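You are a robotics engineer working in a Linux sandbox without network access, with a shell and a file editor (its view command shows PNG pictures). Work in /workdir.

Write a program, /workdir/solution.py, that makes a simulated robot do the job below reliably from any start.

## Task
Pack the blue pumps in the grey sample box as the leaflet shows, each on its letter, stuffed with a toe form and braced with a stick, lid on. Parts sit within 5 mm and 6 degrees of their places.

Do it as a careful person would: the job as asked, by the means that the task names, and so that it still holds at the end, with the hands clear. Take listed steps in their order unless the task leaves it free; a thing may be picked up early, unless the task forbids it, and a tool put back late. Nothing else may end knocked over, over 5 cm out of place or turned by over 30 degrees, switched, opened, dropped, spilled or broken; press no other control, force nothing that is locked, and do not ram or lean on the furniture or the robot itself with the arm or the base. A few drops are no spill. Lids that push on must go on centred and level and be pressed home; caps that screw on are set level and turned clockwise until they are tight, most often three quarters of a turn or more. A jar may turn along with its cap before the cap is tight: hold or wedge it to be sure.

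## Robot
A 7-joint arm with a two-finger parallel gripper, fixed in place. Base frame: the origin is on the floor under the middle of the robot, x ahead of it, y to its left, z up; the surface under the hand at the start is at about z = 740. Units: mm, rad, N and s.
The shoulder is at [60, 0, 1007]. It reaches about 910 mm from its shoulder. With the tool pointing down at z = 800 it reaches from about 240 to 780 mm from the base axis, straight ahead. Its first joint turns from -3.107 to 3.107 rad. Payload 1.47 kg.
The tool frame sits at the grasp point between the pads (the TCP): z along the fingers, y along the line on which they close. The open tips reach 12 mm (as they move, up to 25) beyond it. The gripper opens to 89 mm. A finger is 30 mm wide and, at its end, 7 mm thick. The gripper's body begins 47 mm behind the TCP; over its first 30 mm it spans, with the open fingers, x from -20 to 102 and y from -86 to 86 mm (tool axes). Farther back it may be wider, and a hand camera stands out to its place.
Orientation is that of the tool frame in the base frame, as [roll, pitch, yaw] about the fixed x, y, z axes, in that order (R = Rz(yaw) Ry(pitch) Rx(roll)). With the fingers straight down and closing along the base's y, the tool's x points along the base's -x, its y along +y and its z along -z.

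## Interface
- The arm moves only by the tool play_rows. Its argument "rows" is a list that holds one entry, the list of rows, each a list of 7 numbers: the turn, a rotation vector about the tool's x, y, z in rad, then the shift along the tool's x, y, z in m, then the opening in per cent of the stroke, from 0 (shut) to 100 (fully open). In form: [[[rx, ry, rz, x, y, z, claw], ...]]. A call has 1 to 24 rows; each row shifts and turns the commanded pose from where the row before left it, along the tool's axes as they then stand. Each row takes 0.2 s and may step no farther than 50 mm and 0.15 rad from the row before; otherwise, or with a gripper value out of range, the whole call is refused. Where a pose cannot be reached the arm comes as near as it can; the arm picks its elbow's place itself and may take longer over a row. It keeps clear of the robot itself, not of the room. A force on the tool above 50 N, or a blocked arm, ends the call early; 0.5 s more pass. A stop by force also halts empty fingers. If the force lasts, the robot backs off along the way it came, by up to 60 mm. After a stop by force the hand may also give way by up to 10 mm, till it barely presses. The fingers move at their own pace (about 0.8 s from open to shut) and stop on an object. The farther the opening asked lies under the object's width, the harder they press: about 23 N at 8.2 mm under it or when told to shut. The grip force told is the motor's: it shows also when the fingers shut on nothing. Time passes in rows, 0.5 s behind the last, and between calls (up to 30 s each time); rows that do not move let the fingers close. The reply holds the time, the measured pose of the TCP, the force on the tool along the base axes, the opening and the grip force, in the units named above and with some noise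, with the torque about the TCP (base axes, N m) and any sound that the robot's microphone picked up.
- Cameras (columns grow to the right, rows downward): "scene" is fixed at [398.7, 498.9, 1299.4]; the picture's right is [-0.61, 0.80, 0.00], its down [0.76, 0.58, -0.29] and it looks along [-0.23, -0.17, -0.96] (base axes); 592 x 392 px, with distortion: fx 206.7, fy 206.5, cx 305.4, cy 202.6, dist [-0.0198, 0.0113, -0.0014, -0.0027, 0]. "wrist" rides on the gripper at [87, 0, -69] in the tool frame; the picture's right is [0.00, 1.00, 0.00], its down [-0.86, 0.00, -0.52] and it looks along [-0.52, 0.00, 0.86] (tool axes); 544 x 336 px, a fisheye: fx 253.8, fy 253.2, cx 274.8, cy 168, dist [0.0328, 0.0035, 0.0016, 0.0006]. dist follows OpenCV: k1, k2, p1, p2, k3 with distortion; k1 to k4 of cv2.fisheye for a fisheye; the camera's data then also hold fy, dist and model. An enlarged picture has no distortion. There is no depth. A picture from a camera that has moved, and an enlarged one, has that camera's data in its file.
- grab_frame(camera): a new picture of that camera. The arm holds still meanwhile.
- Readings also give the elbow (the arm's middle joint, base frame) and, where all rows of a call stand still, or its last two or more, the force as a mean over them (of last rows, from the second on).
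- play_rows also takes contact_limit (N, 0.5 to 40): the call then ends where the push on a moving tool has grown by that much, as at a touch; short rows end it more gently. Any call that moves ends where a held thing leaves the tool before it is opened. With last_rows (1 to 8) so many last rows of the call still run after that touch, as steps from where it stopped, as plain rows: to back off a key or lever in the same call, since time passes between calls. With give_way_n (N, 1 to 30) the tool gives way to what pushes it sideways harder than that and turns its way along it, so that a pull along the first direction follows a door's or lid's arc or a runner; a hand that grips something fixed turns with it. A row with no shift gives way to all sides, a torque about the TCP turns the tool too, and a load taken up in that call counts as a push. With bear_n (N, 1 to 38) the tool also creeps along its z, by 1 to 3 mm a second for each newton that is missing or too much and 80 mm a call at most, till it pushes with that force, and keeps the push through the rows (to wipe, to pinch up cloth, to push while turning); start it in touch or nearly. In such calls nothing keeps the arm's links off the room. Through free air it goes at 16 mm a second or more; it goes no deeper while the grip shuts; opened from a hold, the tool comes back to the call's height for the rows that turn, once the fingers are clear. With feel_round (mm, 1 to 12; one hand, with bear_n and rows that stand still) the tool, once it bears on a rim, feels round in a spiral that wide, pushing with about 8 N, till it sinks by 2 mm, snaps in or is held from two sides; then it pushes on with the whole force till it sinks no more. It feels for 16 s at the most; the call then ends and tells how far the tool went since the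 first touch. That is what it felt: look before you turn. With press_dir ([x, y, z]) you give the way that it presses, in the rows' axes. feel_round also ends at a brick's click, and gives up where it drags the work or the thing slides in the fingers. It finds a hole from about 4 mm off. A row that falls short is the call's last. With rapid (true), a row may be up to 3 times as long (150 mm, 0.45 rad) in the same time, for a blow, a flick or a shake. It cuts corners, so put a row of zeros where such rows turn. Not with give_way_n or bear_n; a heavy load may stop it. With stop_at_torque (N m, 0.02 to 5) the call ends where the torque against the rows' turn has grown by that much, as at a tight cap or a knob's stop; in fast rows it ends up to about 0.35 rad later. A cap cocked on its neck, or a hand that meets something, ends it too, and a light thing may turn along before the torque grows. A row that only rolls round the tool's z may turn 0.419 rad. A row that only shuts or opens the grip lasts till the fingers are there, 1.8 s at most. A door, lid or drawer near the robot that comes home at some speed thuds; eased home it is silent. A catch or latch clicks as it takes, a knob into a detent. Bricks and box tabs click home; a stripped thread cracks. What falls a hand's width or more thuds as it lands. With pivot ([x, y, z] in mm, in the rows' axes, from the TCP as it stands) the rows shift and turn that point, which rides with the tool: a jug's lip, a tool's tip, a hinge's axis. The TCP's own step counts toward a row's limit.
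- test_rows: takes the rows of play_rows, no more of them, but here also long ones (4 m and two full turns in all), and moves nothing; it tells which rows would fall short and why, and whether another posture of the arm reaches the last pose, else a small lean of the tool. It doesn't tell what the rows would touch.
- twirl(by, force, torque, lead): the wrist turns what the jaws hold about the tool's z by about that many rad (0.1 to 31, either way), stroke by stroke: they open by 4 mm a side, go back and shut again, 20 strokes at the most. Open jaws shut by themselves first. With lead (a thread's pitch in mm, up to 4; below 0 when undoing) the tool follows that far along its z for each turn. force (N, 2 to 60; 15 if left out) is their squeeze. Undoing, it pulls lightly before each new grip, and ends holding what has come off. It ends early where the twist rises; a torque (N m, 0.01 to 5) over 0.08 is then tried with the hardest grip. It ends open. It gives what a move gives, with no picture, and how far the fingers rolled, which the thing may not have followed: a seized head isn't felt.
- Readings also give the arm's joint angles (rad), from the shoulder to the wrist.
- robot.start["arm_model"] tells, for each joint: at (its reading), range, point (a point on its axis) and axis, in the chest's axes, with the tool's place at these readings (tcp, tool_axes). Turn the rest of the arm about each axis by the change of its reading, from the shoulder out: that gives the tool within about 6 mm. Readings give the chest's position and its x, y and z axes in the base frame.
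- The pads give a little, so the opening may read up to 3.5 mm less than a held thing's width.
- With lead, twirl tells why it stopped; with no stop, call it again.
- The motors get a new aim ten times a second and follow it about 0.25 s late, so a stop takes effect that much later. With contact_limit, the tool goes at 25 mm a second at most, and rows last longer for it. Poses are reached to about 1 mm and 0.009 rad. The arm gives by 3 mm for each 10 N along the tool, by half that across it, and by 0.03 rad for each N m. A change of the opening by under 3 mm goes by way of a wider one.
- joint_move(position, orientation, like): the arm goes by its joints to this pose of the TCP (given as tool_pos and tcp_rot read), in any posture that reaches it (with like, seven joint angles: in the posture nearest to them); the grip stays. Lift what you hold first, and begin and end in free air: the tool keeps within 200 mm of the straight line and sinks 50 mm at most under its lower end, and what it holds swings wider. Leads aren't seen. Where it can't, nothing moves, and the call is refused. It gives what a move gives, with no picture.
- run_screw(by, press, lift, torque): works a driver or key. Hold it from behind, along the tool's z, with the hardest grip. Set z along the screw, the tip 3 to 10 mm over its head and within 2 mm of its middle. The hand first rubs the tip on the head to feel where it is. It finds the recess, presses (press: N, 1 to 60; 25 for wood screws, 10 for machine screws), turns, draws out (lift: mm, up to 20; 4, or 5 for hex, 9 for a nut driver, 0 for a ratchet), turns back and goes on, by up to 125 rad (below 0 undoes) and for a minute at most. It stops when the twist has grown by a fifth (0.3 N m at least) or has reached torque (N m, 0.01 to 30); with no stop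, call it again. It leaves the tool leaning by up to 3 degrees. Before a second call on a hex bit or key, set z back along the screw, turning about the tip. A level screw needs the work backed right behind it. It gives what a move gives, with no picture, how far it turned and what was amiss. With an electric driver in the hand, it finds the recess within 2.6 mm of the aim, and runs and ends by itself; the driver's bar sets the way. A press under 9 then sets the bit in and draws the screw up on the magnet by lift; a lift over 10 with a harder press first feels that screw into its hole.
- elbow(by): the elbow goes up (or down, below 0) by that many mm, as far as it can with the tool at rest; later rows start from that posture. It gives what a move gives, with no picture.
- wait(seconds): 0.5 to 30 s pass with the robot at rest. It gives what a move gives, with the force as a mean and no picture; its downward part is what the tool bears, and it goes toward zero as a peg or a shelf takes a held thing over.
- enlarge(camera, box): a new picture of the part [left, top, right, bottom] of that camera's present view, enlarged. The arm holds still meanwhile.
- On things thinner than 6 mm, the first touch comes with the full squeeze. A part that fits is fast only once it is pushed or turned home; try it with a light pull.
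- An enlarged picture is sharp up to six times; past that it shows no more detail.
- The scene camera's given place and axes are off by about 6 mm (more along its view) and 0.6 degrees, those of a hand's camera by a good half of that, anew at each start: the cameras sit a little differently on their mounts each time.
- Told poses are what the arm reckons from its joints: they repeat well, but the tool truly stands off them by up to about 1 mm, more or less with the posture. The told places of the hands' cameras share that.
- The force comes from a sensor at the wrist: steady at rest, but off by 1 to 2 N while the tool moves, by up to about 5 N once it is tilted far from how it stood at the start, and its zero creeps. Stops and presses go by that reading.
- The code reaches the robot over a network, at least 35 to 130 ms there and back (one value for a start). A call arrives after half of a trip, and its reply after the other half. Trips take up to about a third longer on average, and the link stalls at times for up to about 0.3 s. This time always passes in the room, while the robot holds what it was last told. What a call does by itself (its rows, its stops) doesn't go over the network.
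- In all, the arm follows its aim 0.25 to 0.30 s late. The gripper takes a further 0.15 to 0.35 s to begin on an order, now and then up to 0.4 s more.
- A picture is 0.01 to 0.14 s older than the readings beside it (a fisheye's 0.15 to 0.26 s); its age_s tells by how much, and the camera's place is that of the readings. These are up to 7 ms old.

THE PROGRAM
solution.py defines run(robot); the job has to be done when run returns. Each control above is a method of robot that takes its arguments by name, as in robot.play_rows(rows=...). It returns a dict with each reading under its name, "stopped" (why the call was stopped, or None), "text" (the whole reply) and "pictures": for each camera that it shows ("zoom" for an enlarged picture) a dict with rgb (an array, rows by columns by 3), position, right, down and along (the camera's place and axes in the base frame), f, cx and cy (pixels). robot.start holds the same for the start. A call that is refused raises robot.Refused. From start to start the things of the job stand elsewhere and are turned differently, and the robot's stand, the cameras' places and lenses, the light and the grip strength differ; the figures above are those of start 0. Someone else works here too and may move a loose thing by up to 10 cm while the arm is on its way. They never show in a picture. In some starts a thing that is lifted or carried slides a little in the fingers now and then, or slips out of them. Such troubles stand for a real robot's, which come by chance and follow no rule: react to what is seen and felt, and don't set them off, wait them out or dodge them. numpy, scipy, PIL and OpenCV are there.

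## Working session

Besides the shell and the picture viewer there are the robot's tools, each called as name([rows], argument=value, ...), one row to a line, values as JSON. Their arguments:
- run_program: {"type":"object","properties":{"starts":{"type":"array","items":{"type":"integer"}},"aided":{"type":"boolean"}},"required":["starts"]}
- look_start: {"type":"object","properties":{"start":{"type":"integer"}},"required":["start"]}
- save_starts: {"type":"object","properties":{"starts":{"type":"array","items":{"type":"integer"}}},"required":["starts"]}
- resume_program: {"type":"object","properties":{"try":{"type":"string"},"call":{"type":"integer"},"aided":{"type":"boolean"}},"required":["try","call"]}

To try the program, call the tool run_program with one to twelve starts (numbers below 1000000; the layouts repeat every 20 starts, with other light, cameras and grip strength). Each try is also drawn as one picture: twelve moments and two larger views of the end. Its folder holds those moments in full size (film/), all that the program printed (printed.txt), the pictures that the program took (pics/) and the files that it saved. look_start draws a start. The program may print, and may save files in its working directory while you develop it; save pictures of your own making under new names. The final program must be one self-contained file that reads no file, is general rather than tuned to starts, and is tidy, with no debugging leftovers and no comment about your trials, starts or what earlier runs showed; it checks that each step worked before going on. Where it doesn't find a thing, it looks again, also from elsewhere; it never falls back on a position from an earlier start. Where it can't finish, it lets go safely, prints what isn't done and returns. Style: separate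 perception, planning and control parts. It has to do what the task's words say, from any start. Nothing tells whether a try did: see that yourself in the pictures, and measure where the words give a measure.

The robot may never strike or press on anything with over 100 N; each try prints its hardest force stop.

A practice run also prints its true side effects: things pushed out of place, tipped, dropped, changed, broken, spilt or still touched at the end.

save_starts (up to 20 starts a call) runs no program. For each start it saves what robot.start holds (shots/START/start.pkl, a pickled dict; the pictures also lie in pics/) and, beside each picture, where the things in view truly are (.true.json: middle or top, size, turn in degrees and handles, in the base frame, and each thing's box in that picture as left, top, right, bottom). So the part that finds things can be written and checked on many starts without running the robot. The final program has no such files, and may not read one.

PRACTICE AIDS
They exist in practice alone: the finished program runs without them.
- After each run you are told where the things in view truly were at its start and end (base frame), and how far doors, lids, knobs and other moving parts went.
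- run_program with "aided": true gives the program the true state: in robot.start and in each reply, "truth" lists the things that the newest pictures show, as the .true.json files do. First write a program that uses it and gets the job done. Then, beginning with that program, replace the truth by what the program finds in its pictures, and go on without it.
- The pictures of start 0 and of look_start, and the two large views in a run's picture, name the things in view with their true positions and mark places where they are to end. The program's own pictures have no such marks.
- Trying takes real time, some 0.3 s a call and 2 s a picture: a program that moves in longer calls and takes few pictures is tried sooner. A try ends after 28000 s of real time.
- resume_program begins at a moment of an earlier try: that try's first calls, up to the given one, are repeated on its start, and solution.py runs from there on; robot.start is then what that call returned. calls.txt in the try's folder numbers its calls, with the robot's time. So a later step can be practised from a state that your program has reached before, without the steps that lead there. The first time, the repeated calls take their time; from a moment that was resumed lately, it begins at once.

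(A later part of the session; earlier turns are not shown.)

```bash
cd /workdir; cat dev/src/25_parts.py
```

```text
TABLE = 740.0
SHOULDER = np.array([60.0, 0.0, 1007.0])
MIRROR = np.diag([1.0, -1.0, 1.0, 1.0])
HALF_TURN = turn(z=np.pi)

# The box's frame: origin under its middle, x toward the pockets, y toward the left pump.
BOX_LENGTH, BOX_WIDTH, BOX_HEIGHT, CARD = 316.0, 184.0, 94.0, 2.0
BAY_MIDDLE, BAY_END, SHOE_LANE = -23.0, 110.0, 45.5
POCKET_X, POCKET_Y, POCKET_TOP, POCKET_FLOOR = 133.0, 42.0, 61.0, 51.0
LID_LENGTH, LID_WIDTH, LID_HEIGHT = 325.0, 193.0, 32.0


def box_pieces():
    length, width = BOX_LENGTH - 2 * CARD, BOX_WIDTH - 2 * CARD
    pieces = sheet([centred(BOX_LENGTH, BOX_WIDTH, 0), centred(BOX_LENGTH, BOX_WIDTH, BOX_HEIGHT),
                    centred(length, width, BOX_HEIGHT), centred(length, width, CARD)],
                   ["charcoal", "rim", "lining"], closed=True)
    pieces += fan(centred(length, width, CARD), "floor")
    pieces += sheet([[(BAY_END, y, z) for y in (-width / 2, 0, width / 2)]
                     for z in (CARD, POCKET_TOP)], "lining")
    stations = np.array([0, 4, 12, 24, 36, 55, 75, 95, 115, 130, 145, 160, 175, 190, 210, 241.0])
    left = [2.5, 13.2, 21.1, 24.7, 26.1, 23, 20.6, 18.9, 17.1, 23.4, 27.5, 30.4, 29.4, 26.1, 16.9, 1]
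    right = [3, 13.3, 21.5, 25.1, 26.4, 23.5, 20.8, 21.2, 23.5, 31.7, 37.4, 40.7, 39.5, 35.2, 23.2, 1.6]
    sole = sheet([np.c_[stations - 120.5, edge, np.full(len(stations), CARD + 0.1)]
                  for edge in (left, np.negative(right))], "print")
    pieces += moved(sole, shift(BAY_MIDDLE, SHOE_LANE))
    pieces += moved(sole, shift(BAY_MIDDLE, -SHOE_LANE) @ HALF_TURN @ MIRROR)
    for side in (1, -1):
        mouth, floor = (centred(36, 58, z, POCKET_X, side * POCKET_Y) for z in (POCKET_TOP, POCKET_FLOOR))
        top = rectangle(BAY_END, length / 2, *sorted((0, side * width / 2)), POCKET_TOP)
        pieces += sheet([top, mouth, floor], ["floor", "lining"], closed=True) + fan(floor, "floor")
    return pieces


def box_solids():
    x, y = BOX_LENGTH / 2, BOX_WIDTH / 2
    return [(-x, x, y - CARD, y, 0, BOX_HEIGHT), (-x, x, -y, CARD - y, 0, BOX_HEIGHT),
            (x - CARD, x, -y, y, 0, BOX_HEIGHT), (-x, CARD - x, -y, y, 0, BOX_HEIGHT),
            (BAY_END, x, -y, y, 0, POCKET_TOP), (-x, x, -y, y, 0, CARD)]


# The box as it looks with the lid's shadow in it.
SHADED_BOX = Shape(tube([centred(BOX_LENGTH, BOX_WIDTH, z) for z in (0, BOX_HEIGHT)], "slate", "hand"))

DIVIDER_SOLIDS = [(-129.5, 129.5, -1.3, 1.3, 0, 70), (126.9, 129.5, -27.7, -1.3, 0, 70),
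                  (-129.5, -126.9, 1.3, 27.7, 0, 70)]

# The left pump, toe toward +x.  Sole: x, left edge, right edge, height.
SOLE = np.array([
    (-116, 7.5, 7.3, 42), (-111, 18.2, 17.9, 41.7), (-100, 23.3, 24, 42.1), (-85, 27, 25.1, 41.8),
    (-70, 24.7, 24.9, 40.6), (-55, 22.4, 21.7, 37.8), (-42, 20.8, 21.3, 33.5), (-26, 19.4, 21.6, 27.2),
    (-10, 17.6, 22.6, 20.3), (4, 19.4, 29, 15.7), (20, 27.5, 36.1, 10.8), (36, 30.8, 41.1, 7.1),
    (55, 28.2, 40.5, 5.5), (74, 25.1, 33.8, 5.1)])
# Heel cup from the back to the front: its foot, its bulge and its rim.
CUP = np.array([
    [(-121.2, 0, 39.1), (-124.8, 0, 59.9), (-117.6, 0, 82)],
    [(-116, 16, 39.6), (-118.8, 17.5, 61), (-113.8, 16, 81.6)],
    [(-102.8, 25.4, 39.8), (-104.8, 27.2, 57), (-104.1, 25, 78.9)],
    [(-84.9, 28.6, 42), (-85.4, 30.2, 55.1), (-85.9, 29.7, 70)],
    [(-64.3, 25.7, 36.4), (-64.7, 27.4, 47.2), (-65.1, 26.8, 56.6)],
    [(-45.5, 23.4, 32.2), (-46.4, 23.6, 37.2), (-46.3, 23.5, 36.7)]])
# Arches of the vamp: x at the sole and on top, left and right edge, lowest and highest z, fullness.
VAMP = [(7.1, 49.9, 23.3, 32.6, 13, 37.8, 0.84), (32.1, 56.8, 30.5, 39.8, 2.6, 36.3, 0.69),
        (46.7, 65.5, 31.3, 41.4, 1.1, 32.9, 0.85), (69.9, 75.9, 27, 35.7, 0.8, 29, 0.86),
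        (87.3, 90.5, 18.8, 25.4, 0.6, 23.2, 0.89), (106.9, 110.3, 8.4, 11.4, 0.8, 15.5, 0.85),
        (121.5, 121.9, 0.9, 1.4, 3.5, 10.6, 0.79)]
PUMP_SOLIDS = [(-121, -45, -26, 26, 0, 41), (-124, -104, -26, 26, 41, 82), (-104, -55, 23.5, 29.5, 41, 72),
               (-104, -55, -29.5, -23.5, 41, 72), (-45, 10, -24, 21, 8, 30), (10, 80, -40, 30, 0, 36),
               (80, 122, -18, 14, 0, 23)]


def arch(count, fullness):
    """Sideways and upward shares of the points of a rounded arch, and their angles."""
    angle = np.linspace(0, np.pi, count)
    return (np.sign(np.cos(angle)) * np.abs(np.cos(angle)) ** fullness,
            np.sin(angle).clip(0) ** fullness, angle)


def ring(count):
    angle = np.linspace(0, 2 * np.pi, count, endpoint=False)
    return np.cos(angle), np.sin(angle)


def pump_pieces():
    x, left, right, height = SOLE.T
    left, right = np.c_[x, left, height], np.c_[x, -right, height]
    pieces = sheet([left - 4.5 * UP, left, right, right - 4.5 * UP, left - 4.5 * UP], "black")
    foot, bulge, rim = np.concatenate([CUP[:0:-1] * (1, -1, 1), CUP]).transpose(1, 0, 2)
    wall = 2.5 * unit(np.c_[np.maximum(rim[:, 0], -92) - rim[:, 0], -rim[:, 1], np.zeros(len(rim))])
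    pieces += sheet([foot, bulge, rim - 2 * UP, rim, rim + wall, bulge + wall, foot + wall + 4 * UP],
                    ["black"] * 2 + ["blue"] * 4)
    arches = []
    for x_low, x_high, left, right, low, high, fullness in VAMP:
        across, up, angle = arch(13, fullness)
        flare = 0 if arches else 7.7 * np.sin(2 * angle)
        arches.append(np.c_[x_low + (x_high - x_low) * up,
                            (left - right + (left + right) * across) / 2 + flare, low + (high - low) * up])
    lining = [a + 2 * unit(((0, a[:, 1].mean(), a[:, 2].min()) - a) * (0, 1, 0.8)) for a in arches[:4]]
    pieces += sheet([*lining[::-1], *arches], ["black"] * 3 + ["blue"] * 7) + fan(lining[3], "black")
    cos, sin = ring(16)
    pieces += fan(np.c_[10.9 + 12.1 * cos, -4.1 + 12.1 * sin, 14.2 - 3.6 * cos], "white")
    cos, sin = ring(8)
    return pieces + tube([np.c_[x + r * cos, r * sin, np.full(8, z)] for x, r, z in
                          ((-93, 11.4, 0), (-93, 13.4, 18), (-95.7, 19.1, 37))], "blue")


FORM_SOLIDS = [(-30, -10, -9, 9, 12, 30), (-11, 12, -24, 24, 0, 24), (12, 22, -21, 21, 0, 19), (22, 31, -15, 15, 0, 11)]


def form_pieces():
    """The toe form, nose toward +x, with the fork at its back."""
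    across, up, _ = arch(11, 0.9)
    sections = zip(np.linspace(-11.2, 31.5, 5), (24.3, 24.2, 21.5, 17, 10.1), (25, 23.7, 19.7, 14.9, 9.2))
    rings = [np.c_[np.full(11, x), w * across, h * up] for x, w, h in sections]
    pieces = tube(rings[::-1], "pulp", "shade") + block(-30, -11.2, -5, 5, 12.5, 16, "shade", "lining")
    for side in (1, -1):
        pieces += block(-30, -10, *sorted((side * 5, side * 9)), 12.5, 30.5, "shade", "pulp")
    return pieces


STICK_LENGTH = 150.0


def stick_pieces(length=STICK_LENGTH):
    cos, sin = ring(12)
    return tube([np.c_[np.full(12, x), 3.5 * cos, 3.5 * sin] for x in (-length / 2, length / 2)], "cane")


def sachet_pieces():
    """The sachet's body, and the band on its top."""
    def outline(inset, z):
        x, y = 25 - inset, 15 - inset
        half = np.array([(x, y - 3, z), (x - 3, y, z), (3 - x, y, z), (-x, y - 3, z)])
        return np.concatenate([half, half * (-1, -1, 1)])

    rings = [outline(2.5, 0), outline(0, 4), outline(0, 13), outline(2.5, 16)]
    band = [[(x, y, z) for y, z in ((-14.6, 13.7), (-12.5, 16.1), (12.5, 16.1), (14.6, 13.7))] for x in (-7, 7)]
    return tube(rings, "white"), sheet(band, "band")


REST_SOLIDS = [(-85.5, 85.5, -38, 38, 0, 3.6), (45, 55, -38, 38, 3.6, 15), (-55, -45, -38, 38, 3.6, 15)]
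NOTCHES = [shift(0, y, 19) for y in (22, -22)]

# The work place's frame: origin on the table's front edge, in its middle, x toward the wall.
TABLE_DEPTH, TABLE_SIDE = 498.5, 466.0
SHELF = (349.2, TABLE_DEPTH, -225, 225, 69, 80)
LEAFLET = shift(351.5, 0, 80) @ turn(y=np.arctan2(145, 287))


def station_pieces():
    def slab(y0, y1, colour):
        return fan(rectangle(0, TABLE_DEPTH, y0, y1, 0), colour)

    return (slab(-TABLE_SIDE, TABLE_SIDE, "table") + slab(TABLE_SIDE, 560, "steel")
            + slab(-560, -TABLE_SIDE, "green") + block(*SHELF, "wood")
            + fan(rectangle(-90, 0, -TABLE_SIDE, TABLE_SIDE, 0), "ground")
            + moved(fan([(0, -210, 0), (0, 210, 0), (0, 210, 321), (0, -210, 321)], "paper"), LEAFLET))


def blocks(solids, colour, top=None):
    return [piece for solid in solids for piece in block(*solid, colour, top)]


class Solids:
    """Blocks, each as the pose of its middle and its half sizes."""

    def __init__(self, frames, halves):
        self.frames, self.halves = frames, halves

    @classmethod
    def within(cls, bounds):
        """From bounds that are given as x0, x1, y0, y1, z0, z1."""
        bounds = np.reshape(bounds, (-1, 3, 2)).astype(float)
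        return cls(np.array([shift(*middle) for middle in bounds.mean(axis=2)]),
                   (bounds[..., 1] - bounds[..., 0]) / 2)

    def at(self, pose):
        return Solids(pose @ self.frames, self.halves)

    def __add__(self, other):
        return Solids(np.concatenate([self.frames, other.frames]), np.concatenate([self.halves, other.halves]))

    def lowest(self):
        return np.min(self.frames[:, 2, 3] - np.sum(np.abs(self.frames[:, 2, :3]) * self.halves, axis=1))

    def clearance(self, body, poses):
        """The least gap, by separating axes, to another set of blocks that is taken through poses."""
        moving = (np.asarray(poses)[:, None] @ body.frames).reshape(-1, 4, 4)
        sizes = np.tile(body.halves, (len(poses), 1))
        offsets = np.einsum("fij,mfi->mfj", self.frames[:, :3, :3], moving[:, None, :3, 3] - self.frames[:, :3, 3])
        rough = np.max(np.abs(offsets) - self.halves, axis=2) - np.linalg.norm(sizes, axis=1)[:, None]
        m, f = np.nonzero(rough < 40)
        t, a, b = offsets[m, f], self.halves[f], sizes[m]
        r = self.frames[f, :3, :3].transpose(0, 2, 1) @ moving[m, :3, :3]
        s = np.abs(r)
        one, two = [1, 2, 0], [2, 0, 1]
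        crossed = (np.abs(t[:, two, None] * r[:, one] - t[:, one, None] * r[:, two])
                   - a[:, one, None] * s[:, two] - a[:, two, None] * s[:, one]
                   - b[:, None, one] * s[:, :, two] - b[:, None, two] * s[:, :, one])
        crossed = np.where(s < 0.995, crossed / np.sqrt(1 - np.minimum(s, 0.995) ** 2), -np.inf)
        gaps = np.c_[np.abs(t) - a - np.einsum("nij,nj->ni", s, b),
                     np.abs(np.einsum("ni,nij->nj", t, r)) - b - np.einsum("ni,nij->nj", a, s),
                     crossed.reshape(-1, 9)]
        return gaps.max(axis=1).min(initial=40.0)


SAG = 32.0


class Part:
    """A thing of the job: what it looks like, the room that it takes, and where it is.

    `sag` is how much lower it may come to hang if it slides in the fingers.  `stances` are the
    (shape, solids) that it may have as it lies now.  `tumbles` are rough ways in which a long part
    may land, as roll and pitch in degrees and the height of its middle; `overturned` is its look on its side.
    """

    def __init__(self, name, pieces, bounds=None, twofold=False, resting=np.eye(4)):
        self.name, self.shape, self.twofold, self.resting = name, Shape(pieces), twofold, resting
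        self.solids = Solids.within(np.c_[self.shape.low, self.shape.high] if bounds is None else bounds)
        self.symmetries = [np.eye(4), HALF_TURN] if twofold else [np.eye(4)]
        self.pose = self.host = self.twin = None
        self.legible, self.sag, self.fallen = np.ones(6), SAG, False
        self.upright, self.overturned = (self.shape, self.solids), self.shape
        self.stances, self.tumbles = [self.upright], []

    def keep(self, stance):
        """Takes this stance for certain."""
        self.shape, self.solids = stance
        self.stances = [stance]

    def fall(self):
        """Supposes that it has dropped on the table from where it was."""
        self.keep(self.upright)
        self.host, self.fallen = None, True
        self.pose = shift(*self.pose[:2, 3], TABLE) @ turn(z=heading(self.pose)) @ self.resting

    def nearest(self, pose, other):
        """Of the poses in which the part looks as in `pose`, the one most like `other`."""
        return min((pose @ symmetry for symmetry in self.symmetries), key=lambda p: gap(p, other)[1])


class Block(Part):
    """A small thing with print on its top, which may come to lie on any face when it falls."""

    def __init__(self, name, body, marks=()):
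        super().__init__(name, [*body, *marks], twofold=True)
        # Its distance is hard to see, and it only ever slides along the fingers.
        self.legible = np.array([0.03, 1, 1, 1, 0.4, 1])
        self.tipped = []
        size = self.shape.high - self.shape.low
        for rotation in np.eye(4), turn(x=np.pi / 2), turn(x=np.pi / 2) @ turn(z=np.pi / 2):
            height = np.abs(rotation[2, :3]) @ size
            shape = Shape(moved(body, shift(z=height / 2) @ rotation @ shift(*-self.shape.middle)))
            self.tipped.append((shape, Solids.within(np.c_[shape.low, shape.high])))

    def fall(self):
        super().fall()
        self.stances = self.tipped

    def lies_flat(self):
        return self.shape is self.tipped[0][0]


class Kit:
    """All the things of the job.

    `load` is the one in the hand, `hold` its pose there, and `first_hold` that pose as it was gripped.
    """

    def __init__(self):
        x0, x1, y0, y1, z0, z1 = SHELF
        self.station = Part("table", station_pieces(), [
            (0, TABLE_DEPTH, -TABLE_SIDE, TABLE_SIDE, -40, 0), (TABLE_DEPTH - 3, 600, -900, 900, 0, 900),
            (x0 - 3, x1, y0 - 3, y1 + 3, z0 - 3, z1 + 3),
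            (-160, TABLE_DEPTH, TABLE_SIDE + 10, 900, -40, 5), (-160, TABLE_DEPTH, -900, -TABLE_SIDE - 10, -40, 5)])
        self.station.solids += Solids.within([-6, 200, -216, 216, 0, 327]).at(LEAFLET)
        self.box = Part("box", box_pieces(), box_solids())
        self.divider = Part("divider", blocks(DIVIDER_SOLIDS, "kraft", "cut"), DIVIDER_SOLIDS, True)
        mirrored = [(x0, x1, -y1, -y0, z0, z1) for x0, x1, y0, y1, z0, z1 in PUMP_SOLIDS]
        self.pumps = [Part("left pump", pump_pieces(), PUMP_SOLIDS),
                      Part("right pump", moved(pump_pieces(), MIRROR), mirrored)]
        self.forms = [Part("toe form", form_pieces(), FORM_SOLIDS) for _ in range(2)]
        self.rest = Part("stick rest", blocks(REST_SOLIDS, "wood"), REST_SOLIDS, True)
        self.sticks = [Part("stick", stick_pieces(), twofold=True, resting=shift(z=3.5)) for _ in range(2)]
        self.carton = Block("carton", block(-25.6, 25.6, -14.7, 14.7, 0.2, 23.8, "red"))
        self.sachet = Block("sachet", *sachet_pieces())
        self.lid = Part("lid", block(-LID_LENGTH / 2, LID_LENGTH / 2, -LID_WIDTH / 2, LID_WIDTH / 2,
                                     0, LID_HEIGHT, "charcoal", "slate"), twofold=True)
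        # Of the lid in the hand, the camera sees only one end, which does not tell how it points.
        self.lid.legible = np.array([0.1, 1, 0.15, 0.03, 0.005, 0.3])
        for stick in self.sticks:
            # It is held off its middle, so it may swing round until it hangs straight down.
            stick.sag = 0.75 * STICK_LENGTH
            stick.tumbles = [(0, 0, 5), (0, 0, 20), (0, 9, 17), (0, -9, 17)]
        self.divider.overturned = Shape(blocks(DIVIDER_SOLIDS[:1], "cut") + blocks(DIVIDER_SOLIDS[1:], "kraft", "cut"))
        self.divider.tumbles = [(0, 0, 37), (0, 0, 67), (0, 14, 68), (90, 0, 15), (90, 0, 47), (90, 25, 60),
                                (90, -25, 60), (90, 0, 95)]
        for pump in self.pumps:
            pump.tumbles = [(0, 0, 43), (0, 15, 70), (0, -15, 70), (0, 0, 105), (70, 0, 38), (-70, 0, 38)]
        for one, other in (self.pumps, self.forms, self.sticks):
            one.twin, other.twin = other, one
        self.parts = [self.station, self.box, self.lid, self.divider, *self.pumps, self.rest,
                      *self.sticks, self.carton, self.sachet, *self.forms]
        self.load = self.hold = self.first_hold = None

    def take(self, part, hold):
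        self.load, self.hold, self.first_hold, part.host = part, hold, hold, None

    def put(self, host, pose):
        self.move(self.load, pose)
        self.load.host, self.load = host, None

    def riders(self, part):
        """The parts that were packed into this one."""
        packed = [other for other in self.parts if other.host is part]
        return packed + [inner for other in packed for inner in self.riders(other)]

    def braced(self, part):
        """Whether a stick is in the way of taking a part out."""
        return any(stick.host in (part, part.host) for stick in self.sticks if stick is not part)

    def known(self, *but):
        """The parts whose place is known, but for some and what is packed into those."""
        left_out = [*but, *(rider for part in but if part for rider in self.riders(part))]
        return [part for part in self.parts if part.pose is not None and part not in left_out]

    def loose(self, *but):
        """The parts that lie on the table, but for some."""
        return [part for part in self.known(self.station, self.load, *but) if not part.host]

    def move(self, part, pose):
        for rider in self.riders(part):
            rider.pose = pose @ inverse(part.pose) @ rider.pose
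        part.pose = pose


FULL_OPENING = 88.9


def finger_reach(opening):
    """How far the finger tips reach past the tool's origin."""
    return np.sqrt(55.0 ** 2 - (opening / 2 - 9) ** 2) - 30.0


def hand_bounds(opening):
    """Blocks that hold the fingers, the gripper and last its camera, in the tool's frame."""
    tip, inner = finger_reach(opening), opening / 2
    finger = [(-15.5, 15.5, inner, inner + 7, tip - 39, tip)]
    for half, thickness, low, high in ((7.5, 14, 11, 41), (12, 19, 41, 46), (14, 26, 46, 52),
                                       (16, 33, 52, 59), (19, 44, 59, 64), (19, 52, 64, tip + 77)):
        finger.append((-half, half, inner, min(inner + thickness, 86), tip - high, tip - low))
    mirrored = [(x0, x1, -y1, -y0, z0, z1) for x0, x1, y0, y1, z0, z1 in finger]
    return finger + mirrored + [(-20, 40, -52, 52, -77, -47), (-40, 40, -60, 60, -150, -77),
                                (-48, 48, -48, 48, -300, -150), (40, 104, -22, 22, -110, -52)]


def fingertip_pieces():
    """The ends of the fully open fingers, which serve to find how the camera sits."""
    x, z = np.array([(-15.5, -26.8), (-15.5, 10.5), (-13.7, 12.2), (13.7, 12.2), (15.5, 10.5), (15.5, -26.8)]).T
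    finger = tube([np.c_[x, np.full(6, y), z] for y in (44.9, 51.6)], "hand")
    finger += block(-7.4, 7.4, 51.6, 58.6, -34, 1.3, "hand")
    return finger + moved(finger, MIRROR)
```

```bash
cd /workdir; cat dev/src/50_planning.py
```

```text
# ======================================================================================
# Planning
# ======================================================================================

DOWN = turn(x=np.pi)
ARM_LENGTH, WRIST_BACK, WRIST_SIDE = 648.0, 247.0, 76.0
SPIN_LIMIT = rad(168)
SAFE_HEIGHT = TABLE + BOX_HEIGHT + 18
WIDE_BERTH = 25.0
TOUCH_OPENING = 4.0
RETREAT, DRAG_STANDOFF, PINCH_ROOM = 28.0, 36.0, 18.0
UNFIT = 100.0
DITHER = {2: (1.5, 1.5), 5: (-1.5, -1.5), 6: (1.5, -1.5), 7: (-1.5, 1.5)}
# The stand's plate, the arm's foot, and the mast on the plate.
ROBOT_SOLIDS = [(-135, 165, -130, 215, 0, TABLE), (-15, 135, -75, 75, 0, 1100), (-127, -77, 143, 193, 0, 1600)]
MAST = np.array([-102.0, 168.0])


class Trouble(Exception):
    """A step did not go as planned."""


def downward(x=0.0, y=0.0, z=0.0, spin=0.0):
    """The tool pointing down, with its camera standing out toward the direction `spin`."""
    return shift(x, y, z) @ turn(z=spin) @ DOWN


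def to_polar(tool):
    """A tool pose as bearing, radius, height, spin from that bearing, and lean after that spin."""
    offset = tool[:3, 3] - SHOULDER
    bearing = np.arctan2(offset[1], offset[0])
    local = turn(z=-bearing) @ tool
    lean = unit(np.cross(-UP, local[:3, 2])) * (np.pi - tilt(local))
    spin = heading(turn(*-lean) @ local)
    return np.array([bearing, np.hypot(*offset[:2]), tool[2, 3], spin, *carry(turn(z=-spin), lean)[:2]])


def from_polar(polar):
    bearing, radius, height, spin, *lean = polar
    return (shift(*SHOULDER[:2]) @ turn(z=bearing) @ shift(radius, 0, height)
            @ turn(z=spin) @ turn(*lean) @ DOWN)


def overhead(point, height):
    """The tool pose in which the camera looks straight down on a point from this height."""
    bearing, radius, *_ = to_polar(downward(*point))
    return from_polar([bearing, radius - 39, TABLE + height - 104, 0, 0, -rad(31)])


def lookout(station, point, height):
    """A pose over the free part of the table from which the camera has a good view of a point."""
    x, y, _ = carry(inverse(station.pose), point)
    return overhead(carry(station.pose, (np.clip(x, 60, 250), np.clip(y, -380, 380), 0)), height)


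def spare_reach(tool):
    """By how much the arm is longer than it has to be for this pose."""
    back = carry(inverse(tool), SHOULDER) + WRIST_BACK * UP
    return ARM_LENGTH - np.hypot(np.hypot(*back[:2]) - WRIST_SIDE, back[2])


def strain(tool):
    """Zero for a pose that the arm takes with ease, and more the nearer it is to its limits."""
    _, radius, _, spin, *_ = to_polar(tool)
    past_mast = np.linalg.norm(carry(tool, -WRIST_BACK * UP)[:2] - MAST)
    return (max(0, 14 - spare_reach(tool)) + max(0, 190 - radius) + max(0, 185 - past_mast) / 3
            + max(0, np.degrees(abs(spin) - SPIN_LIMIT)))


def upright_posture(tool):
    """Joint angles, roughly, with the elbow up over the line from the shoulder to the wrist."""
    bearing, _, _, spin, *_ = to_polar(tool)
    return np.array([bearing, -0.2, 0, 2.0, 0, 1.3, -spin])


def unwinding_pose(goal):
    """On the way to a far goal, the pose in which the shoulder can spin with the tool nearly at rest."""
    bearing, radius, _, spin, *_ = to_polar(goal)
    far = radius > 540 and goal[2, 2] < -0.3
    return from_polar([bearing, 495, TABLE + 240, spin, 0, 0]) if far else None


def levelling_postures(station):
    """Joint angles that lay the tool level at the table's left, the elbow passing ahead of the mast."""
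    postures = rad(np.linspace((-40, 0, 90, 115, -20, 60, 10), (28, 48, 82, 128, -113, 133, 44), 3))
    postures[:, 0] += heading(station.pose)
    return postures


@functools.lru_cache(64)
def hand(opening):
    return Solids.within(hand_bounds(opening))


def room(parts):
    """The blocks that the hand and its load have to keep clear of."""
    return sum((part.solids.at(part.pose) for part in parts), Solids.within(ROBOT_SOLIDS))


def straight(start, goal, step=15.0):
    """Poses along the straight way, the goal included."""
    distance, angle = gap(start, goal)
    count = max(1, int(np.ceil(max(distance / step, angle / 0.1))))
    return [blend(start, goal, (k + 1) / count) for k in range(count)]


def sweep(start, goal):
    """Poses along a way round the robot on which the wrist stays within its range."""
    a, b = to_polar(start), to_polar(goal)
    span = np.abs(b - a)
    count = max(1, int(np.ceil(max(gap(start, goal)[0] / 36, (span[0] + np.linalg.norm(span[3:])) / 0.14))))
    return [from_polar(a + (b - a) * (k + 1) / count) for k in range(count)]


def route(station, body, start, goal, sag):
    """A sweep whose ends have straight ways to the two poses.

    It stays well clear of the furniture, and of loose things wherever they may have been moved,
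    even if the load sags by `sag` in the fingers.
    """
    layer = Solids.within([-40, TABLE_DEPTH, -900, 900, 0, BOX_HEIGHT + 10 + sag - WIDE_BERTH])
    fixed = room([station]) + layer.at(station.pose)

    def ends(pose):
        needed = min(WIDE_BERTH, fixed.clearance(body, [pose])) - 1
        for offset in itertools.product((0, -90, -180, -280), (0, 90, -90), (0, 26, 60, 106, 130)):
            end = shift(*station.pose[:3, :3] @ offset) @ pose
            leg = straight(pose, end)
            if (max(map(strain, leg)) <= strain(pose) + 4 and fixed.clearance(body, [end]) >= WIDE_BERTH
                    and fixed.clearance(body, leg) >= needed):
                yield np.linalg.norm(offset), end

    pairs = sorted(itertools.product(ends(start), ends(goal)), key=lambda pair: pair[0][0] + pair[1][0])
    for (_, first), (_, last) in pairs:
        way = sweep(first, last)
        if min(map(spare_reach, way)) > 3 and fixed.clearance(body, way) >= WIDE_BERTH - 1:
            return [first, *way]
    raise Trouble("there is no clear way")


def aloft(body, pose):
    """The pose, raised until the hand and its load are at the travelling height."""
    return raised(pose, max(0, SAFE_HEIGHT - body.at(pose).lowest()))


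def way_out(obstacles, body, first):
    """Poses that lead from close work up to the travelling height, and how clear they stay."""
    enough = min(8, obstacles.clearance(body, [first]) - 1)
    options = []
    for distance, bearing in [(0, 0), *itertools.product((35, 70, 110), np.arange(8) * np.pi / 4)]:
        aside = shift(distance * np.cos(bearing), distance * np.sin(bearing)) @ first
        way = [first, aside, aloft(body, aside)]
        margin = obstacles.clearance(body, straight(first, aside) + straight(aside, way[2]))
        margin = min(margin, 12 - strain(aside), 12 - strain(way[2]))
        if margin >= enough:
            return way, margin
        options.append((margin - distance / 30, len(options), way, margin))
    return max(options)[2:]


def way_inward(station, obstacles, body, first):
    """Poses that lead up from near the table's front edge and away from it; None if there is no need or no room."""
    inward = 125 - carry(inverse(station.pose), first[:3, 3])[0]
    for share in (1, 0.6) if inward > 20 and first[2, 2] < -0.9 else ():
        aside = shift(*station.pose[:3, 0] * inward * share) @ first
        way = [first, blend(aside, aloft(body, aside), 0.3), aloft(body, aside)]
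        if obstacles.clearance(body, straight(first, way[1]) + straight(*way[1:])) > 12 and not strain(aside):
            return way
    return None


def awkwardness(obstacles, body, poses):
    """Zero for roomy poses within easy reach, and UNFIT or more for those that cannot be taken."""
    clearance, effort = obstacles.clearance(body, poses), max(map(strain, poses))
    return max(0, 12 - clearance) + effort + UNFIT * (clearance < 3 or effort > 8)


def about(point, rotation):
    """The pose that turns about an axis through this point."""
    return shift(*point) @ rotation @ shift(*np.negative(point))


class Task:
    """How a part is gripped, and how it gets to its seat in the part that takes it, its host.

    `grips` are (cost, tool pose in the part's frame).  `lead_in` lists the part's poses in the
    host's frame; it is looked at in the one numbered `last_look`, and let go in the last one.
    It ends at a push of `push`, and may end `slack` short.  `openings` are those before the grip,
    in it and after it, and `clasp` is the one that is asked for in it.

    A part that cannot be gripped where it lies is dragged by one of its `handholds` (x, y, height of
    the tips, direction, width) or, failing that, by one of its `tops`.  On a rounded top the fingers
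    have to `overreach`, so that they bear on the far slope.

    The part may be seen `tolerance` off its seat, and by `leeway` more from afar.  One that is farther
    off is gripped anew or, where there is no room for that, towed home by fingers spread in its `hollow`.
    """

    def __init__(self, part, host, seat, grips, openings, lead_in):
        self.part, self.host, self.seat, self.grips = part, host, seat, grips
        self.opening, self.width, self.release = openings
        self.clasp = 0
        self.lead_in, self.last_look = lead_in, 0
        self.turns = [(0, symmetry) for symmetry in part.symmetries]
        self.standoff, self.postures, self.guides = 32, [], [host]
        self.push, self.slack, self.graze, self.tolerance, self.leeway = 3, 5, 0, 4.2, 2.3
        self.handholds, self.tops, self.overreach, self.hollow = [], [], 0, None
        self.hold, self.misses = None, 0

    def fills(self, opening):
        """Whether shut fingers that stand this far apart can have the part between them."""
        return max(0.5 * self.width, self.width - 4) < opening < self.width + 2.5

    def needs_new_grip(self, hold):
        """Whether the part has slid in the fingers, or missed its seat so often that the grip is in doubt."""
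        pads = shift(z=12)
        distance, angle = gap(pads, hold @ inverse(self.hold) @ pads)
        return self.misses == 3 or self.misses < 2 and (distance > 8 or angle > rad(12))

    def aim(self):
        return self.host.pose

    def tool_path(self, hold):
        """The tool's poses along the lead-in, which comes in a little from another side after misses."""
        aside = shift(*DITHER.get(self.misses, ()))
        return [self.aim() @ pose @ inverse(hold) for pose in [*aside @ self.lead_in[:-1], self.lead_in[-1]]]

    def lead_out(self, tool):
        """The tool's poses after it has let go."""
        return [tool @ shift(z=-RETREAT)]

    def misfit(self):
        """The part's pose in the frame of its seat."""
        seat = self.host.pose @ self.seat
        return inverse(seat) @ self.part.nearest(self.part.pose, seat)

    def in_place(self):
        """Whether the part is on its seat, with a margin for the error of seeing it."""
        off = self.misfit()
        angle = np.arccos(min(off[0, 0], 1)) if self.part.name == "stick" else gap(np.eye(4), off)[1]
        return np.linalg.norm(off[:3, 3]) < self.tolerance and angle < rad(5.2)


def divider_task(kit):
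    """The divider passes the box's rim over the pockets, and only then moves back into the bay."""
    grips = [(cost, symmetry @ downward(x, 0, z)) for symmetry in kit.divider.symmetries
             for cost, x, z in ((0, 50, 72), (3, 50, 82), (5, 85, 82))]
    seat = shift(BAY_MIDDLE, 0, CARD)
    lead_in = [shift(x, 0, z) @ seat for x, z in ((9, 74), (-1, 68), (0, 45), (0, -0.5))]
    task = Task(kit.divider, kit.box, seat, grips, (17, 2.6, 14), lead_in)
    task.slack = 8
    task.handholds = [(x, 0, 57, 0, 2.6) for x in (-100, -50, 0, 50, 100)]
    return task


def pump_task(kit, pump, side):
    """A pump is pinched by that wall of its heel cup which will face the divider.

    It comes down in the middle of its lane, so that its widest part passes the box's rim and the divider.
    """
    seat = shift(BAY_MIDDLE, side * SHOE_LANE, CARD) @ turn(z=np.pi * (side < 0))
    grips = [(cost, downward(-68, -26.3, 69.4, rad(spin))) for cost, spin in ((0, 6), (8, 186))]
    lead_in = [seat @ shift(0, y, z) for y, z in ((4 * side, 62), (1, 14), (1, -0.5))]
    task = Task(pump, kit.box, seat, grips, (24, 5.7, 9), lead_in)
    task.handholds = [(-72, 26.5, 45, 0, 6), (-72, -26.5, 45, 0, 6), (-92, 0, 42, 0, 59), (50, -5 * side, 4, 0, 68)]
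    task.last_look, task.tolerance, task.leeway = 1, 3.7, 2.8
    task.hollow = downward(-80, 0, 72)
    return task


def form_task(form, pump, side):
    """A form is held by its fork and slid down the insole, rolled so that the hand clears the box."""
    y, angle = -4.3 * side, rad(5 if side > 0 else 8)
    roll = about((10, 0, 0), turn(z=-0.4 * angle)) @ about((0, 0, 12), turn(x=angle))
    grips = [(cost + lean / 3, about((-12.5, 0, 23), turn(y=rad(lean))) @ downward(-28, 0, 47.9, spin))
             for cost, spin in ((0, np.pi), (8, 0)) for lean in (0, 10, 20)]
    lead_in = [shift(x, y, z) @ about((-11, 0, 0), turn(y=rad(dive))) @ roll
               for x, z, dive in ((12, 27, 6), (28, 20, 7), (43, 13.5, 4), (55, 9.3, 0))]
    task = Task(form, pump, shift(53, y, 5.5), grips, (29, 18, 23), lead_in)
    task.handholds = [(0.7, 0, 3.5, 90, 61.5), (-24, 0, 14, 0, 18)]
    task.tops, task.overreach = [(4, 0, 20), (9, 0, 19)], 14
    task.push, task.slack = 5, 6.5
    return task


class Bracing(Task):
    """A stick comes down ahead of its seat, to pass the heel cup's rim, and drops into the fork."""

    def __init__(self, stick, form, pump, side):
        seat = shift(39.5, -4.3 * side, 26) @ turn(y=rad(9)) @ shift(-75)
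        lead_in = [shift(x, 0, z) @ seat @ turn(x=rad(10)) for x, z in ((6, 17), (0, 10), (0, 0))]
        grips = [(0, downward(24, 0, 19.7)), (1, downward(20, 0, 19.7)), (6, downward(22, 0, 22.2))]
        super().__init__(stick, pump, seat, grips, (20, 7, 13), lead_in)
        self.turns = [(abs(roll) / 10, flip @ turn(x=rad(roll)))
                      for flip in stick.symmetries for roll in range(-30, 31, 6)]
        self.guides, self.slack, self.graze, self.leeway = [pump, form], 8, 2.5, 0.3
        self.handholds = [(x, 0, -2.6, 0, 7) for x in (-60, 0, 60)]

    def aim(self):
        """The pump's frame, turned about the stick's rear end so that the stick points at the fork."""
        pump, form = self.guides
        rear, fork = carry(self.seat, (-75, 0, 0)), carry(inverse(pump.pose) @ form.pose, (-20, 0, 25))
        return pump.pose @ about(rear, turn(z=np.clip((fork - rear)[1] / 140, -0.05, 0.05)))


def block_task(part, host, seat, grips, drop):
    """A block is held by its ends, and let go `drop` mm over its seat."""
    length, width, height = part.shape.high - part.shape.low
    task = Task(part, host, seat, grips, (length + 14, length, length + 6), [raised(seat, 18), raised(seat, drop)])
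    task.handholds = [(0, 0, 4, 90, length), *((x * length, 0, 4, 0, width) for x in (-0.28, 0, 0.28))]
    task.tops, task.tolerance = [(x * length, 0, height) for x in (-0.28, 0, 0.28)], 5
    return task


def pocket_task(kit, part, side, tips, drop):
    """A thing for a pocket is held with the finger tips `tips` mm over its foot."""
    seat = shift(POCKET_X, side * POCKET_Y, POCKET_FLOOR) @ turn(z=np.pi / 2)
    grips = [(abs(lean) / 3, shift(z=tips + 15.5 * abs(np.sin(rad(lean)))) @ turn(x=rad(lean))
              @ downward(0, 0, finger_reach(2 * part.shape.high[0]), spin))
             for spin in (np.pi / 2, -np.pi / 2) for lean in (0, 10, -10, 20, -20) if abs(lean) <= 2 * tips]
    return block_task(part, kit.box, seat, grips, drop)


def rolling_task(kit, part, onward):
    """A block is set down on a free spot, leaning so far over an edge that it tips on to its next face.

    It rolls about its own x if it has to go `onward`, and otherwise either way.
    """
    length, width, height = part.shape.high - part.shape.low
    grip = shift(z=9) @ turn(x=rad(-24)) @ downward(0, 0, finger_reach(length), np.pi / 2)
    tipping = about((0, -width / 2, 0), turn(x=np.arctan2(width, height) + rad(20)))
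    fixed, loose, body = room([kit.station]), room(kit.loose(part)), hand(length + 14)

    def cost(spot):
        tools = [kit.station.pose @ spot @ pose @ shift(z=z) for pose in (grip, tipping @ grip) for z in (0, -RETREAT)]
        return (3 * awkwardness(fixed, body, [raised(tool, 6) for tool in tools])
                + max(0, 50 - loose.clearance(body, tools)) + gap(tools[0], part.pose)[0] / 50)

    spots = [shift(x, y) @ turn(z=rad(angle)) for x in (100, 160, 220) for y in range(-360, 361, 90)
             for angle in range(0, 360, 45)]
    task = block_task(part, kit.station, min(spots, key=cost) @ tipping, [(0, grip)], 1)
    task.turns, task.guides = task.turns[:1 if onward else 2], []
    return task


def righting_tasks(kit):
    """Ways to bring the fallen divider on to the lid: upright by a flange, or else on its side by its edges."""
    part, lid = kit.divider, kit.lid
    top = inverse(lid.pose) @ raised(lid.nearest(lid.pose, kit.station.pose), LID_HEIGHT)

    def task(seat, grips, openings):
        grips = [(cost, symmetry @ grip @ turn(z=spin)) for cost, grip in grips for symmetry in part.symmetries
                 for spin in (0, np.pi)]
        task = Task(part, lid, seat, grips, openings, [raised(seat, 25), raised(seat, -1)])
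        task.guides, task.slack = [], 26
        return task

    flange = [(abs(lean - 45) / 4, shift(128.2, -17, 54) @ turn(x=rad(lean)) @ downward(0, 0, 24.5, np.pi / 2))
              for lean in (30, 45, 60)]
    edges = [(abs(x) / 10 + abs(lean) / 5, shift(x, 0, 35) @ turn(x=-np.pi / 2) @ turn(y=rad(lean))
              @ downward(0, 0, finger_reach(70) - 14)) for x in range(-60, 61, 30) for lean in (-25, 0, 25)]
    laying = task(top @ shift(z=14.5) @ turn(y=rad(-5.8)) @ turn(x=np.pi / 2) @ shift(z=-35), edges, (84, 70, 80))
    laying.clasp = 65.5
    return task(top, flange, (20, 2.6, 16)), laying


class Closing(Task):
    """The lid is held by one end and hooked over the box's far end, one corner after the other."""

    def __init__(self, kit):
        def tilted(ahead, above, roll=0, swerve=0):
            end = LID_LENGTH / 2 - CARD
            return (shift(ahead - end, 0, BOX_HEIGHT + above) @ turn(z=swerve / LID_LENGTH)
                    @ turn(y=rad(9)) @ turn(x=rad(roll)) @ shift(end))

        pinch = shift(z=-finger_reach(LID_HEIGHT))
        grips = [(abs(skew) / 3, shift(14 - LID_LENGTH / 2, 0, LID_HEIGHT / 2) @ turn(z=rad(skew))
                  @ turn(y=np.pi / 2) @ turn(z=np.pi / 2) @ pinch) for skew in range(-12, 17, 4)]
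        lead_in = [tilted(8, 68, 5, -8), tilted(8, 46.5, 5, -8), tilted(8, 46.5, 5, 3.5), tilted(8, 38, 0, 2),
                   tilted(6, 27), tilted(1.5, 27)]
        seat = shift(z=BOX_HEIGHT + CARD - LID_HEIGHT)
        super().__init__(kit.lid, kit.box, seat, grips, (50, LID_HEIGHT, 50), lead_in)
        self.standoff, self.postures, self.guides = 45, levelling_postures(kit.station), []
        self.tops = [(x, y, LID_HEIGHT) for x, y in ((0, 0), (70, 0), (-70, 0), (0, 50), (0, -50))]

    def lead_out(self, tool):
        """The lower finger slopes down before it is drawn out, or the lid's wall catches on its tip."""
        wall = carry(self.host.pose, (-LID_LENGTH / 2, 0, BOX_HEIGHT + 18))
        sloped = about(wall, turn(*self.host.pose[:3, 1] * rad(20))) @ tool
        return [sloped, sloped @ shift(z=-RETREAT)]


def packing_order(kit):
    """The leaflet's steps. The left pump and the carton go on the box's +y side.

    A pump's step comes up again after its form's, since the form may push it along as it slides in.
    """
    sides = (1, -1)
    pumps = [pump_task(kit, pump, side) for pump, side in zip(kit.pumps, sides)]
    forms = map(form_task, kit.forms, kit.pumps, sides)
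    return [divider_task(kit), *pumps, *itertools.chain(*zip(forms, pumps)),
            *map(Bracing, kit.sticks, kit.forms, kit.pumps, sides),
            pocket_task(kit, kit.carton, 1, 13, -0.5), pocket_task(kit, kit.sachet, -1, 8.5, 3.5),
            Closing(kit)]


def seating_cost(kit, task, hold):
    """How awkward it is to bring a part to its seat when it sits in the hand like this."""
    path, body = task.tool_path(hold), hand(task.release)
    path += task.lead_out(path[-1])
    snug = room([kit.box]).clearance(body, path)
    return awkwardness(room([kit.station]), body, path) + max(0, -snug) + UNFIT * (snug < -4)


def rank_grips(kit, task, pose):
    """(cost, tool pose in the part's frame, resulting hold) for a part in this pose, best first."""
    around, body = room(kit.known(task.part)), hand(task.opening)
    options = []
    for (cost, grip), (extra, turned) in itertools.product(task.grips, task.turns):
        tool = pose @ turned @ grip
        extra += abs(to_polar(tool)[3] - to_polar(task.tool_path(inverse(grip))[0])[3]) / 3
        cost += extra + awkwardness(around, body, [raised(tool, task.graze), tool @ shift(z=-task.standoff)])
        if cost < UNFIT:
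            options.append((cost + seating_cost(kit, task, inverse(grip)), turned @ grip, inverse(grip)))
    return sorted((option for option in options if option[0] < UNFIT), key=lambda option: option[0])


def plan_pick(kit, task):
    """The grip, the hold and the way down to it, for a part as it lies; None if there is none."""
    around = room(kit.known(task.part))
    for _, grip, hold in rank_grips(kit, task, task.part.pose)[:6]:
        way, margin = way_out(around, hand(task.opening), task.part.pose @ grip @ shift(z=-task.standoff))
        if margin > 2:
            return grip, hold, way[::-1]
    return None


def helpful_slides(kit, task):
    """Shifts across the table after which a part can be gripped, best first."""
    part = task.part
    around, loose = room(kit.known(part)), room(kit.known(part, kit.station))

    def room_along(poses):
        return min(7, loose.clearance(part.solids, poses), around.clearance(part.solids, [raised(p, 8) for p in poses]))

    options, needed = [], room_along([part.pose]) - 1
    for bearing in np.arange(24) * np.pi / 12:
        for distance in range(20, 200, 12):
            slide = shift(*kit.station.pose[:3, :3] @ (distance * np.cos(bearing), distance * np.sin(bearing), 0))
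            x, y, _ = carry(inverse(kit.station.pose) @ slide @ part.pose, part.shape.corners).T
            if (x.mean() < max(45, 0.35 * np.ptp(x)) or np.abs(y).max() > TABLE_SIDE + 4
                    or room_along([slide @ part.pose]) < needed):
                break
            options += [(cost + distance / 25, slide) for cost, *_ in rank_grips(kit, task, slide @ part.pose)[:1]]
    return sorted(options, key=lambda option: option[0])


def plan_nudge(kit, across, stroke):
    """Where the fingers begin and end a push on a lid that rides on the box's rim, and whether from on top.

    The push goes toward the edge that rides, an end first, or, with `across` at 1 or -1, along that edge.
    It is made on the lid's side if there is room for that.
    """
    lid, half = kit.lid.pose, np.array([LID_LENGTH, LID_WIDTH]) / 2
    rise = 2 * half * lid[2, :2]
    need = rise + carry(inverse(lid), kit.box.pose[:3, 3] + BOX_HEIGHT * UP)[:2]
    end_rides = (lid[2, 3] > TABLE + BOX_HEIGHT - 7 or abs(rise[0]) > 14) and abs(need[0]) > 2
    uphill = np.sign(need) * np.eye(2)[0 if end_rides else np.abs(need).argmax()]
    way = across * np.array([-uphill[1], uphill[0]]) if across else uphill
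    toward, reach = turn(z=heading(lid) + np.arctan2(way[1], way[0])), finger_reach(TOUCH_OPENING)
    side = shift(*carry(lid, (*half * (0.6 * abs(across) * uphill - way), LID_HEIGHT - 12))) @ toward
    options = [[side @ downward(x - 15.5, 0, reach, spin) for x in (-12, stroke)] for spin in (0, np.pi)]
    costs = [awkwardness(room([kit.station]), hand(TOUCH_OPENING), poses) for poses in options]
    if min(costs) < 8:
        return *options[np.argmin(costs)], False
    top = shift(*carry(lid, (*0.75 * half * uphill, LID_HEIGHT))) @ downward(0, 0, reach, heading(kit.station.pose))
    return top, shift(*toward[:3, 0] * (stroke + 3)) @ top, True


def leaning(x, y, z, spin, lean, cant, width):
    """The tool with its lowest point at height z, leaning along its fingers' faces and canted across them."""
    tool = (shift(x, y) @ turn(z=rad(spin)) @ turn(y=rad(lean)) @ turn(x=rad(cant))
            @ downward(-10 * np.sign(lean), 0, finger_reach(width)))
    return raised(tool, z - hand(width).at(tool).lowest())


def grasps(task, between):
    """(cost, tool pose in the part's frame, opening) for ways to pinch a part or to bear on it.

    The tool's angles come from a grid, which is shifted by the shares `between` of its steps.
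    """
    def grid(*ranges):
        return itertools.product(*(np.add(values, share * values.step) for values, share in zip(ranges, between)))

    for x, y, z, spin, width in task.handholds:
        tip, inner = finger_reach(width), max(0, width / 2 - 4)
        pads = [Solids.within([-11, 11, side * inner, side * inner, tip - 30, tip - 4.5]) for side in (1, -1)]
        for flip in 0, 180:
            for skew, lean, cant in grid(range(-20, 21, 10), range(-60, 61, 15), range(-21, 22, 7)):
                tool = leaning(x, y, z + abs(cant) / 7, spin + flip + skew, lean, cant, width)
                if all(task.part.solids.clearance(pad, [tool]) < 0 for pad in pads):
                    yield (lean / 20) ** 2 + abs(skew) / 4 + abs(cant) / 3, tool, width + PINCH_ROOM
    for top in task.tops:
        for spin, lean, cant in grid(range(0, 360, 30), range(-63, 64, 9), range(-20, 21, 20)):
            cost = 30 + np.hypot(*top[:2]) / 5 + (abs(lean) + abs(cant)) / 3
            tool = leaning(*top, spin, lean, cant, TOUCH_OPENING)
            yield cost, shift(*task.overreach * tool[:2, 2]) @ tool, TOUCH_OPENING


def clear_grasps(kit, task, between):
    """(cost, tool pose, opening) for those grasps that the hand has room for, best first."""
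    part, around, options = task.part, room(kit.known(task.part)), []
    for cost, grasp, opening in grasps(task, between):
        tool, body, hover = part.pose @ grasp, hand(opening), 2 * (opening == TOUCH_OPENING)
        if strain(tool) < 8 and part.solids.clearance(body, [raised(grasp, 3 + 2.5 * hover)]) > 2:
            way_in = [tool @ shift(z=-DRAG_STANDOFF), raised(tool, task.graze + hover)]
            cost += abs(to_polar(tool)[3]) + awkwardness(around, body, way_in)
            options += [(cost, tool, opening)] * int(cost < UNFIT)
    return sorted(options, key=lambda option: option[0])


def plan_drag(kit, task):
    """The way down, the grasp, its opening and the slide that bring a part out; None if there are none."""
    around, loose = room(kit.known(task.part)), room(kit.known(task.part, kit.station))
    slides, plans = helpful_slides(kit, task), []
    for between in itertools.product((0, -0.5), repeat=3) if slides else ():
        for cost, tool, opening in clear_grasps(kit, task, between)[:12]:
            way, margin = way_out(around, hand(opening), tool @ shift(z=-DRAG_STANDOFF))
            for extra, slide in slides[:12] if margin > 2 else ():
                path = [raised(pose, task.graze) for pose in straight(tool, slide @ tool)]
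                extra += sum(awkwardness(things, hand(opening), path) for things in (around, loose))
                extra += task.overreach * (1 + unit(slide[:3, 3]) @ tool[:3, 2])
                plans += [(cost + extra, way[::-1], tool, opening, slide)] * int(extra < UNFIT)
        if plans:
            return min(plans, key=lambda plan: plan[0])[1:]
    return None


def box_moves(kit):
    """Small moves of the box, least first, after which it stands clear and the lid's seat is in reach."""
    box, closing = kit.box, Closing(kit)
    tool = closing.tool_path(inverse(closing.grips[1][1]))[-1]
    around, outline = room(kit.known(box)), kit.lid.solids.at(closing.seat) + box.solids.at(raised(np.eye(4), 8))
    offsets = [(0, 0), (-15, 0), (-30, 0), (-42, 0), (-30, 30), (-30, -30), (0, 42), (0, -42)]
    for (x, y), angle in sorted(itertools.product(offsets, range(0, 21, 5)), key=lambda m: np.hypot(*m[0]) + 3 * m[1]):
        move = shift(*kit.station.pose[:3, :3] @ (x, y, 0)) @ about(box.pose[:3, 3], turn(z=rad(angle)))
        if (x or angle or y) and strain(move @ tool) == 0 and around.clearance(outline, [move @ box.pose]) > 6:
            yield move


def plan_box_move(kit, task):
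    """A pinch on the box's near wall, and a move of the box that makes way for a part; None if none does."""
    box, start = kit.box, kit.box.pose
    pinch = min((start @ downward(0, 1 - BOX_WIDTH / 2, BOX_HEIGHT + 10, spin) for spin in (0, np.pi)), key=strain)
    for move in box_moves(kit):
        kit.move(box, move @ start)
        helps = plan_pick(kit, task) or len(clear_grasps(kit, task, (0, 0, 0))) > 2 and helpful_slides(kit, task)
        kit.move(box, start)
        if helps:
            return pinch, move
    return None
```

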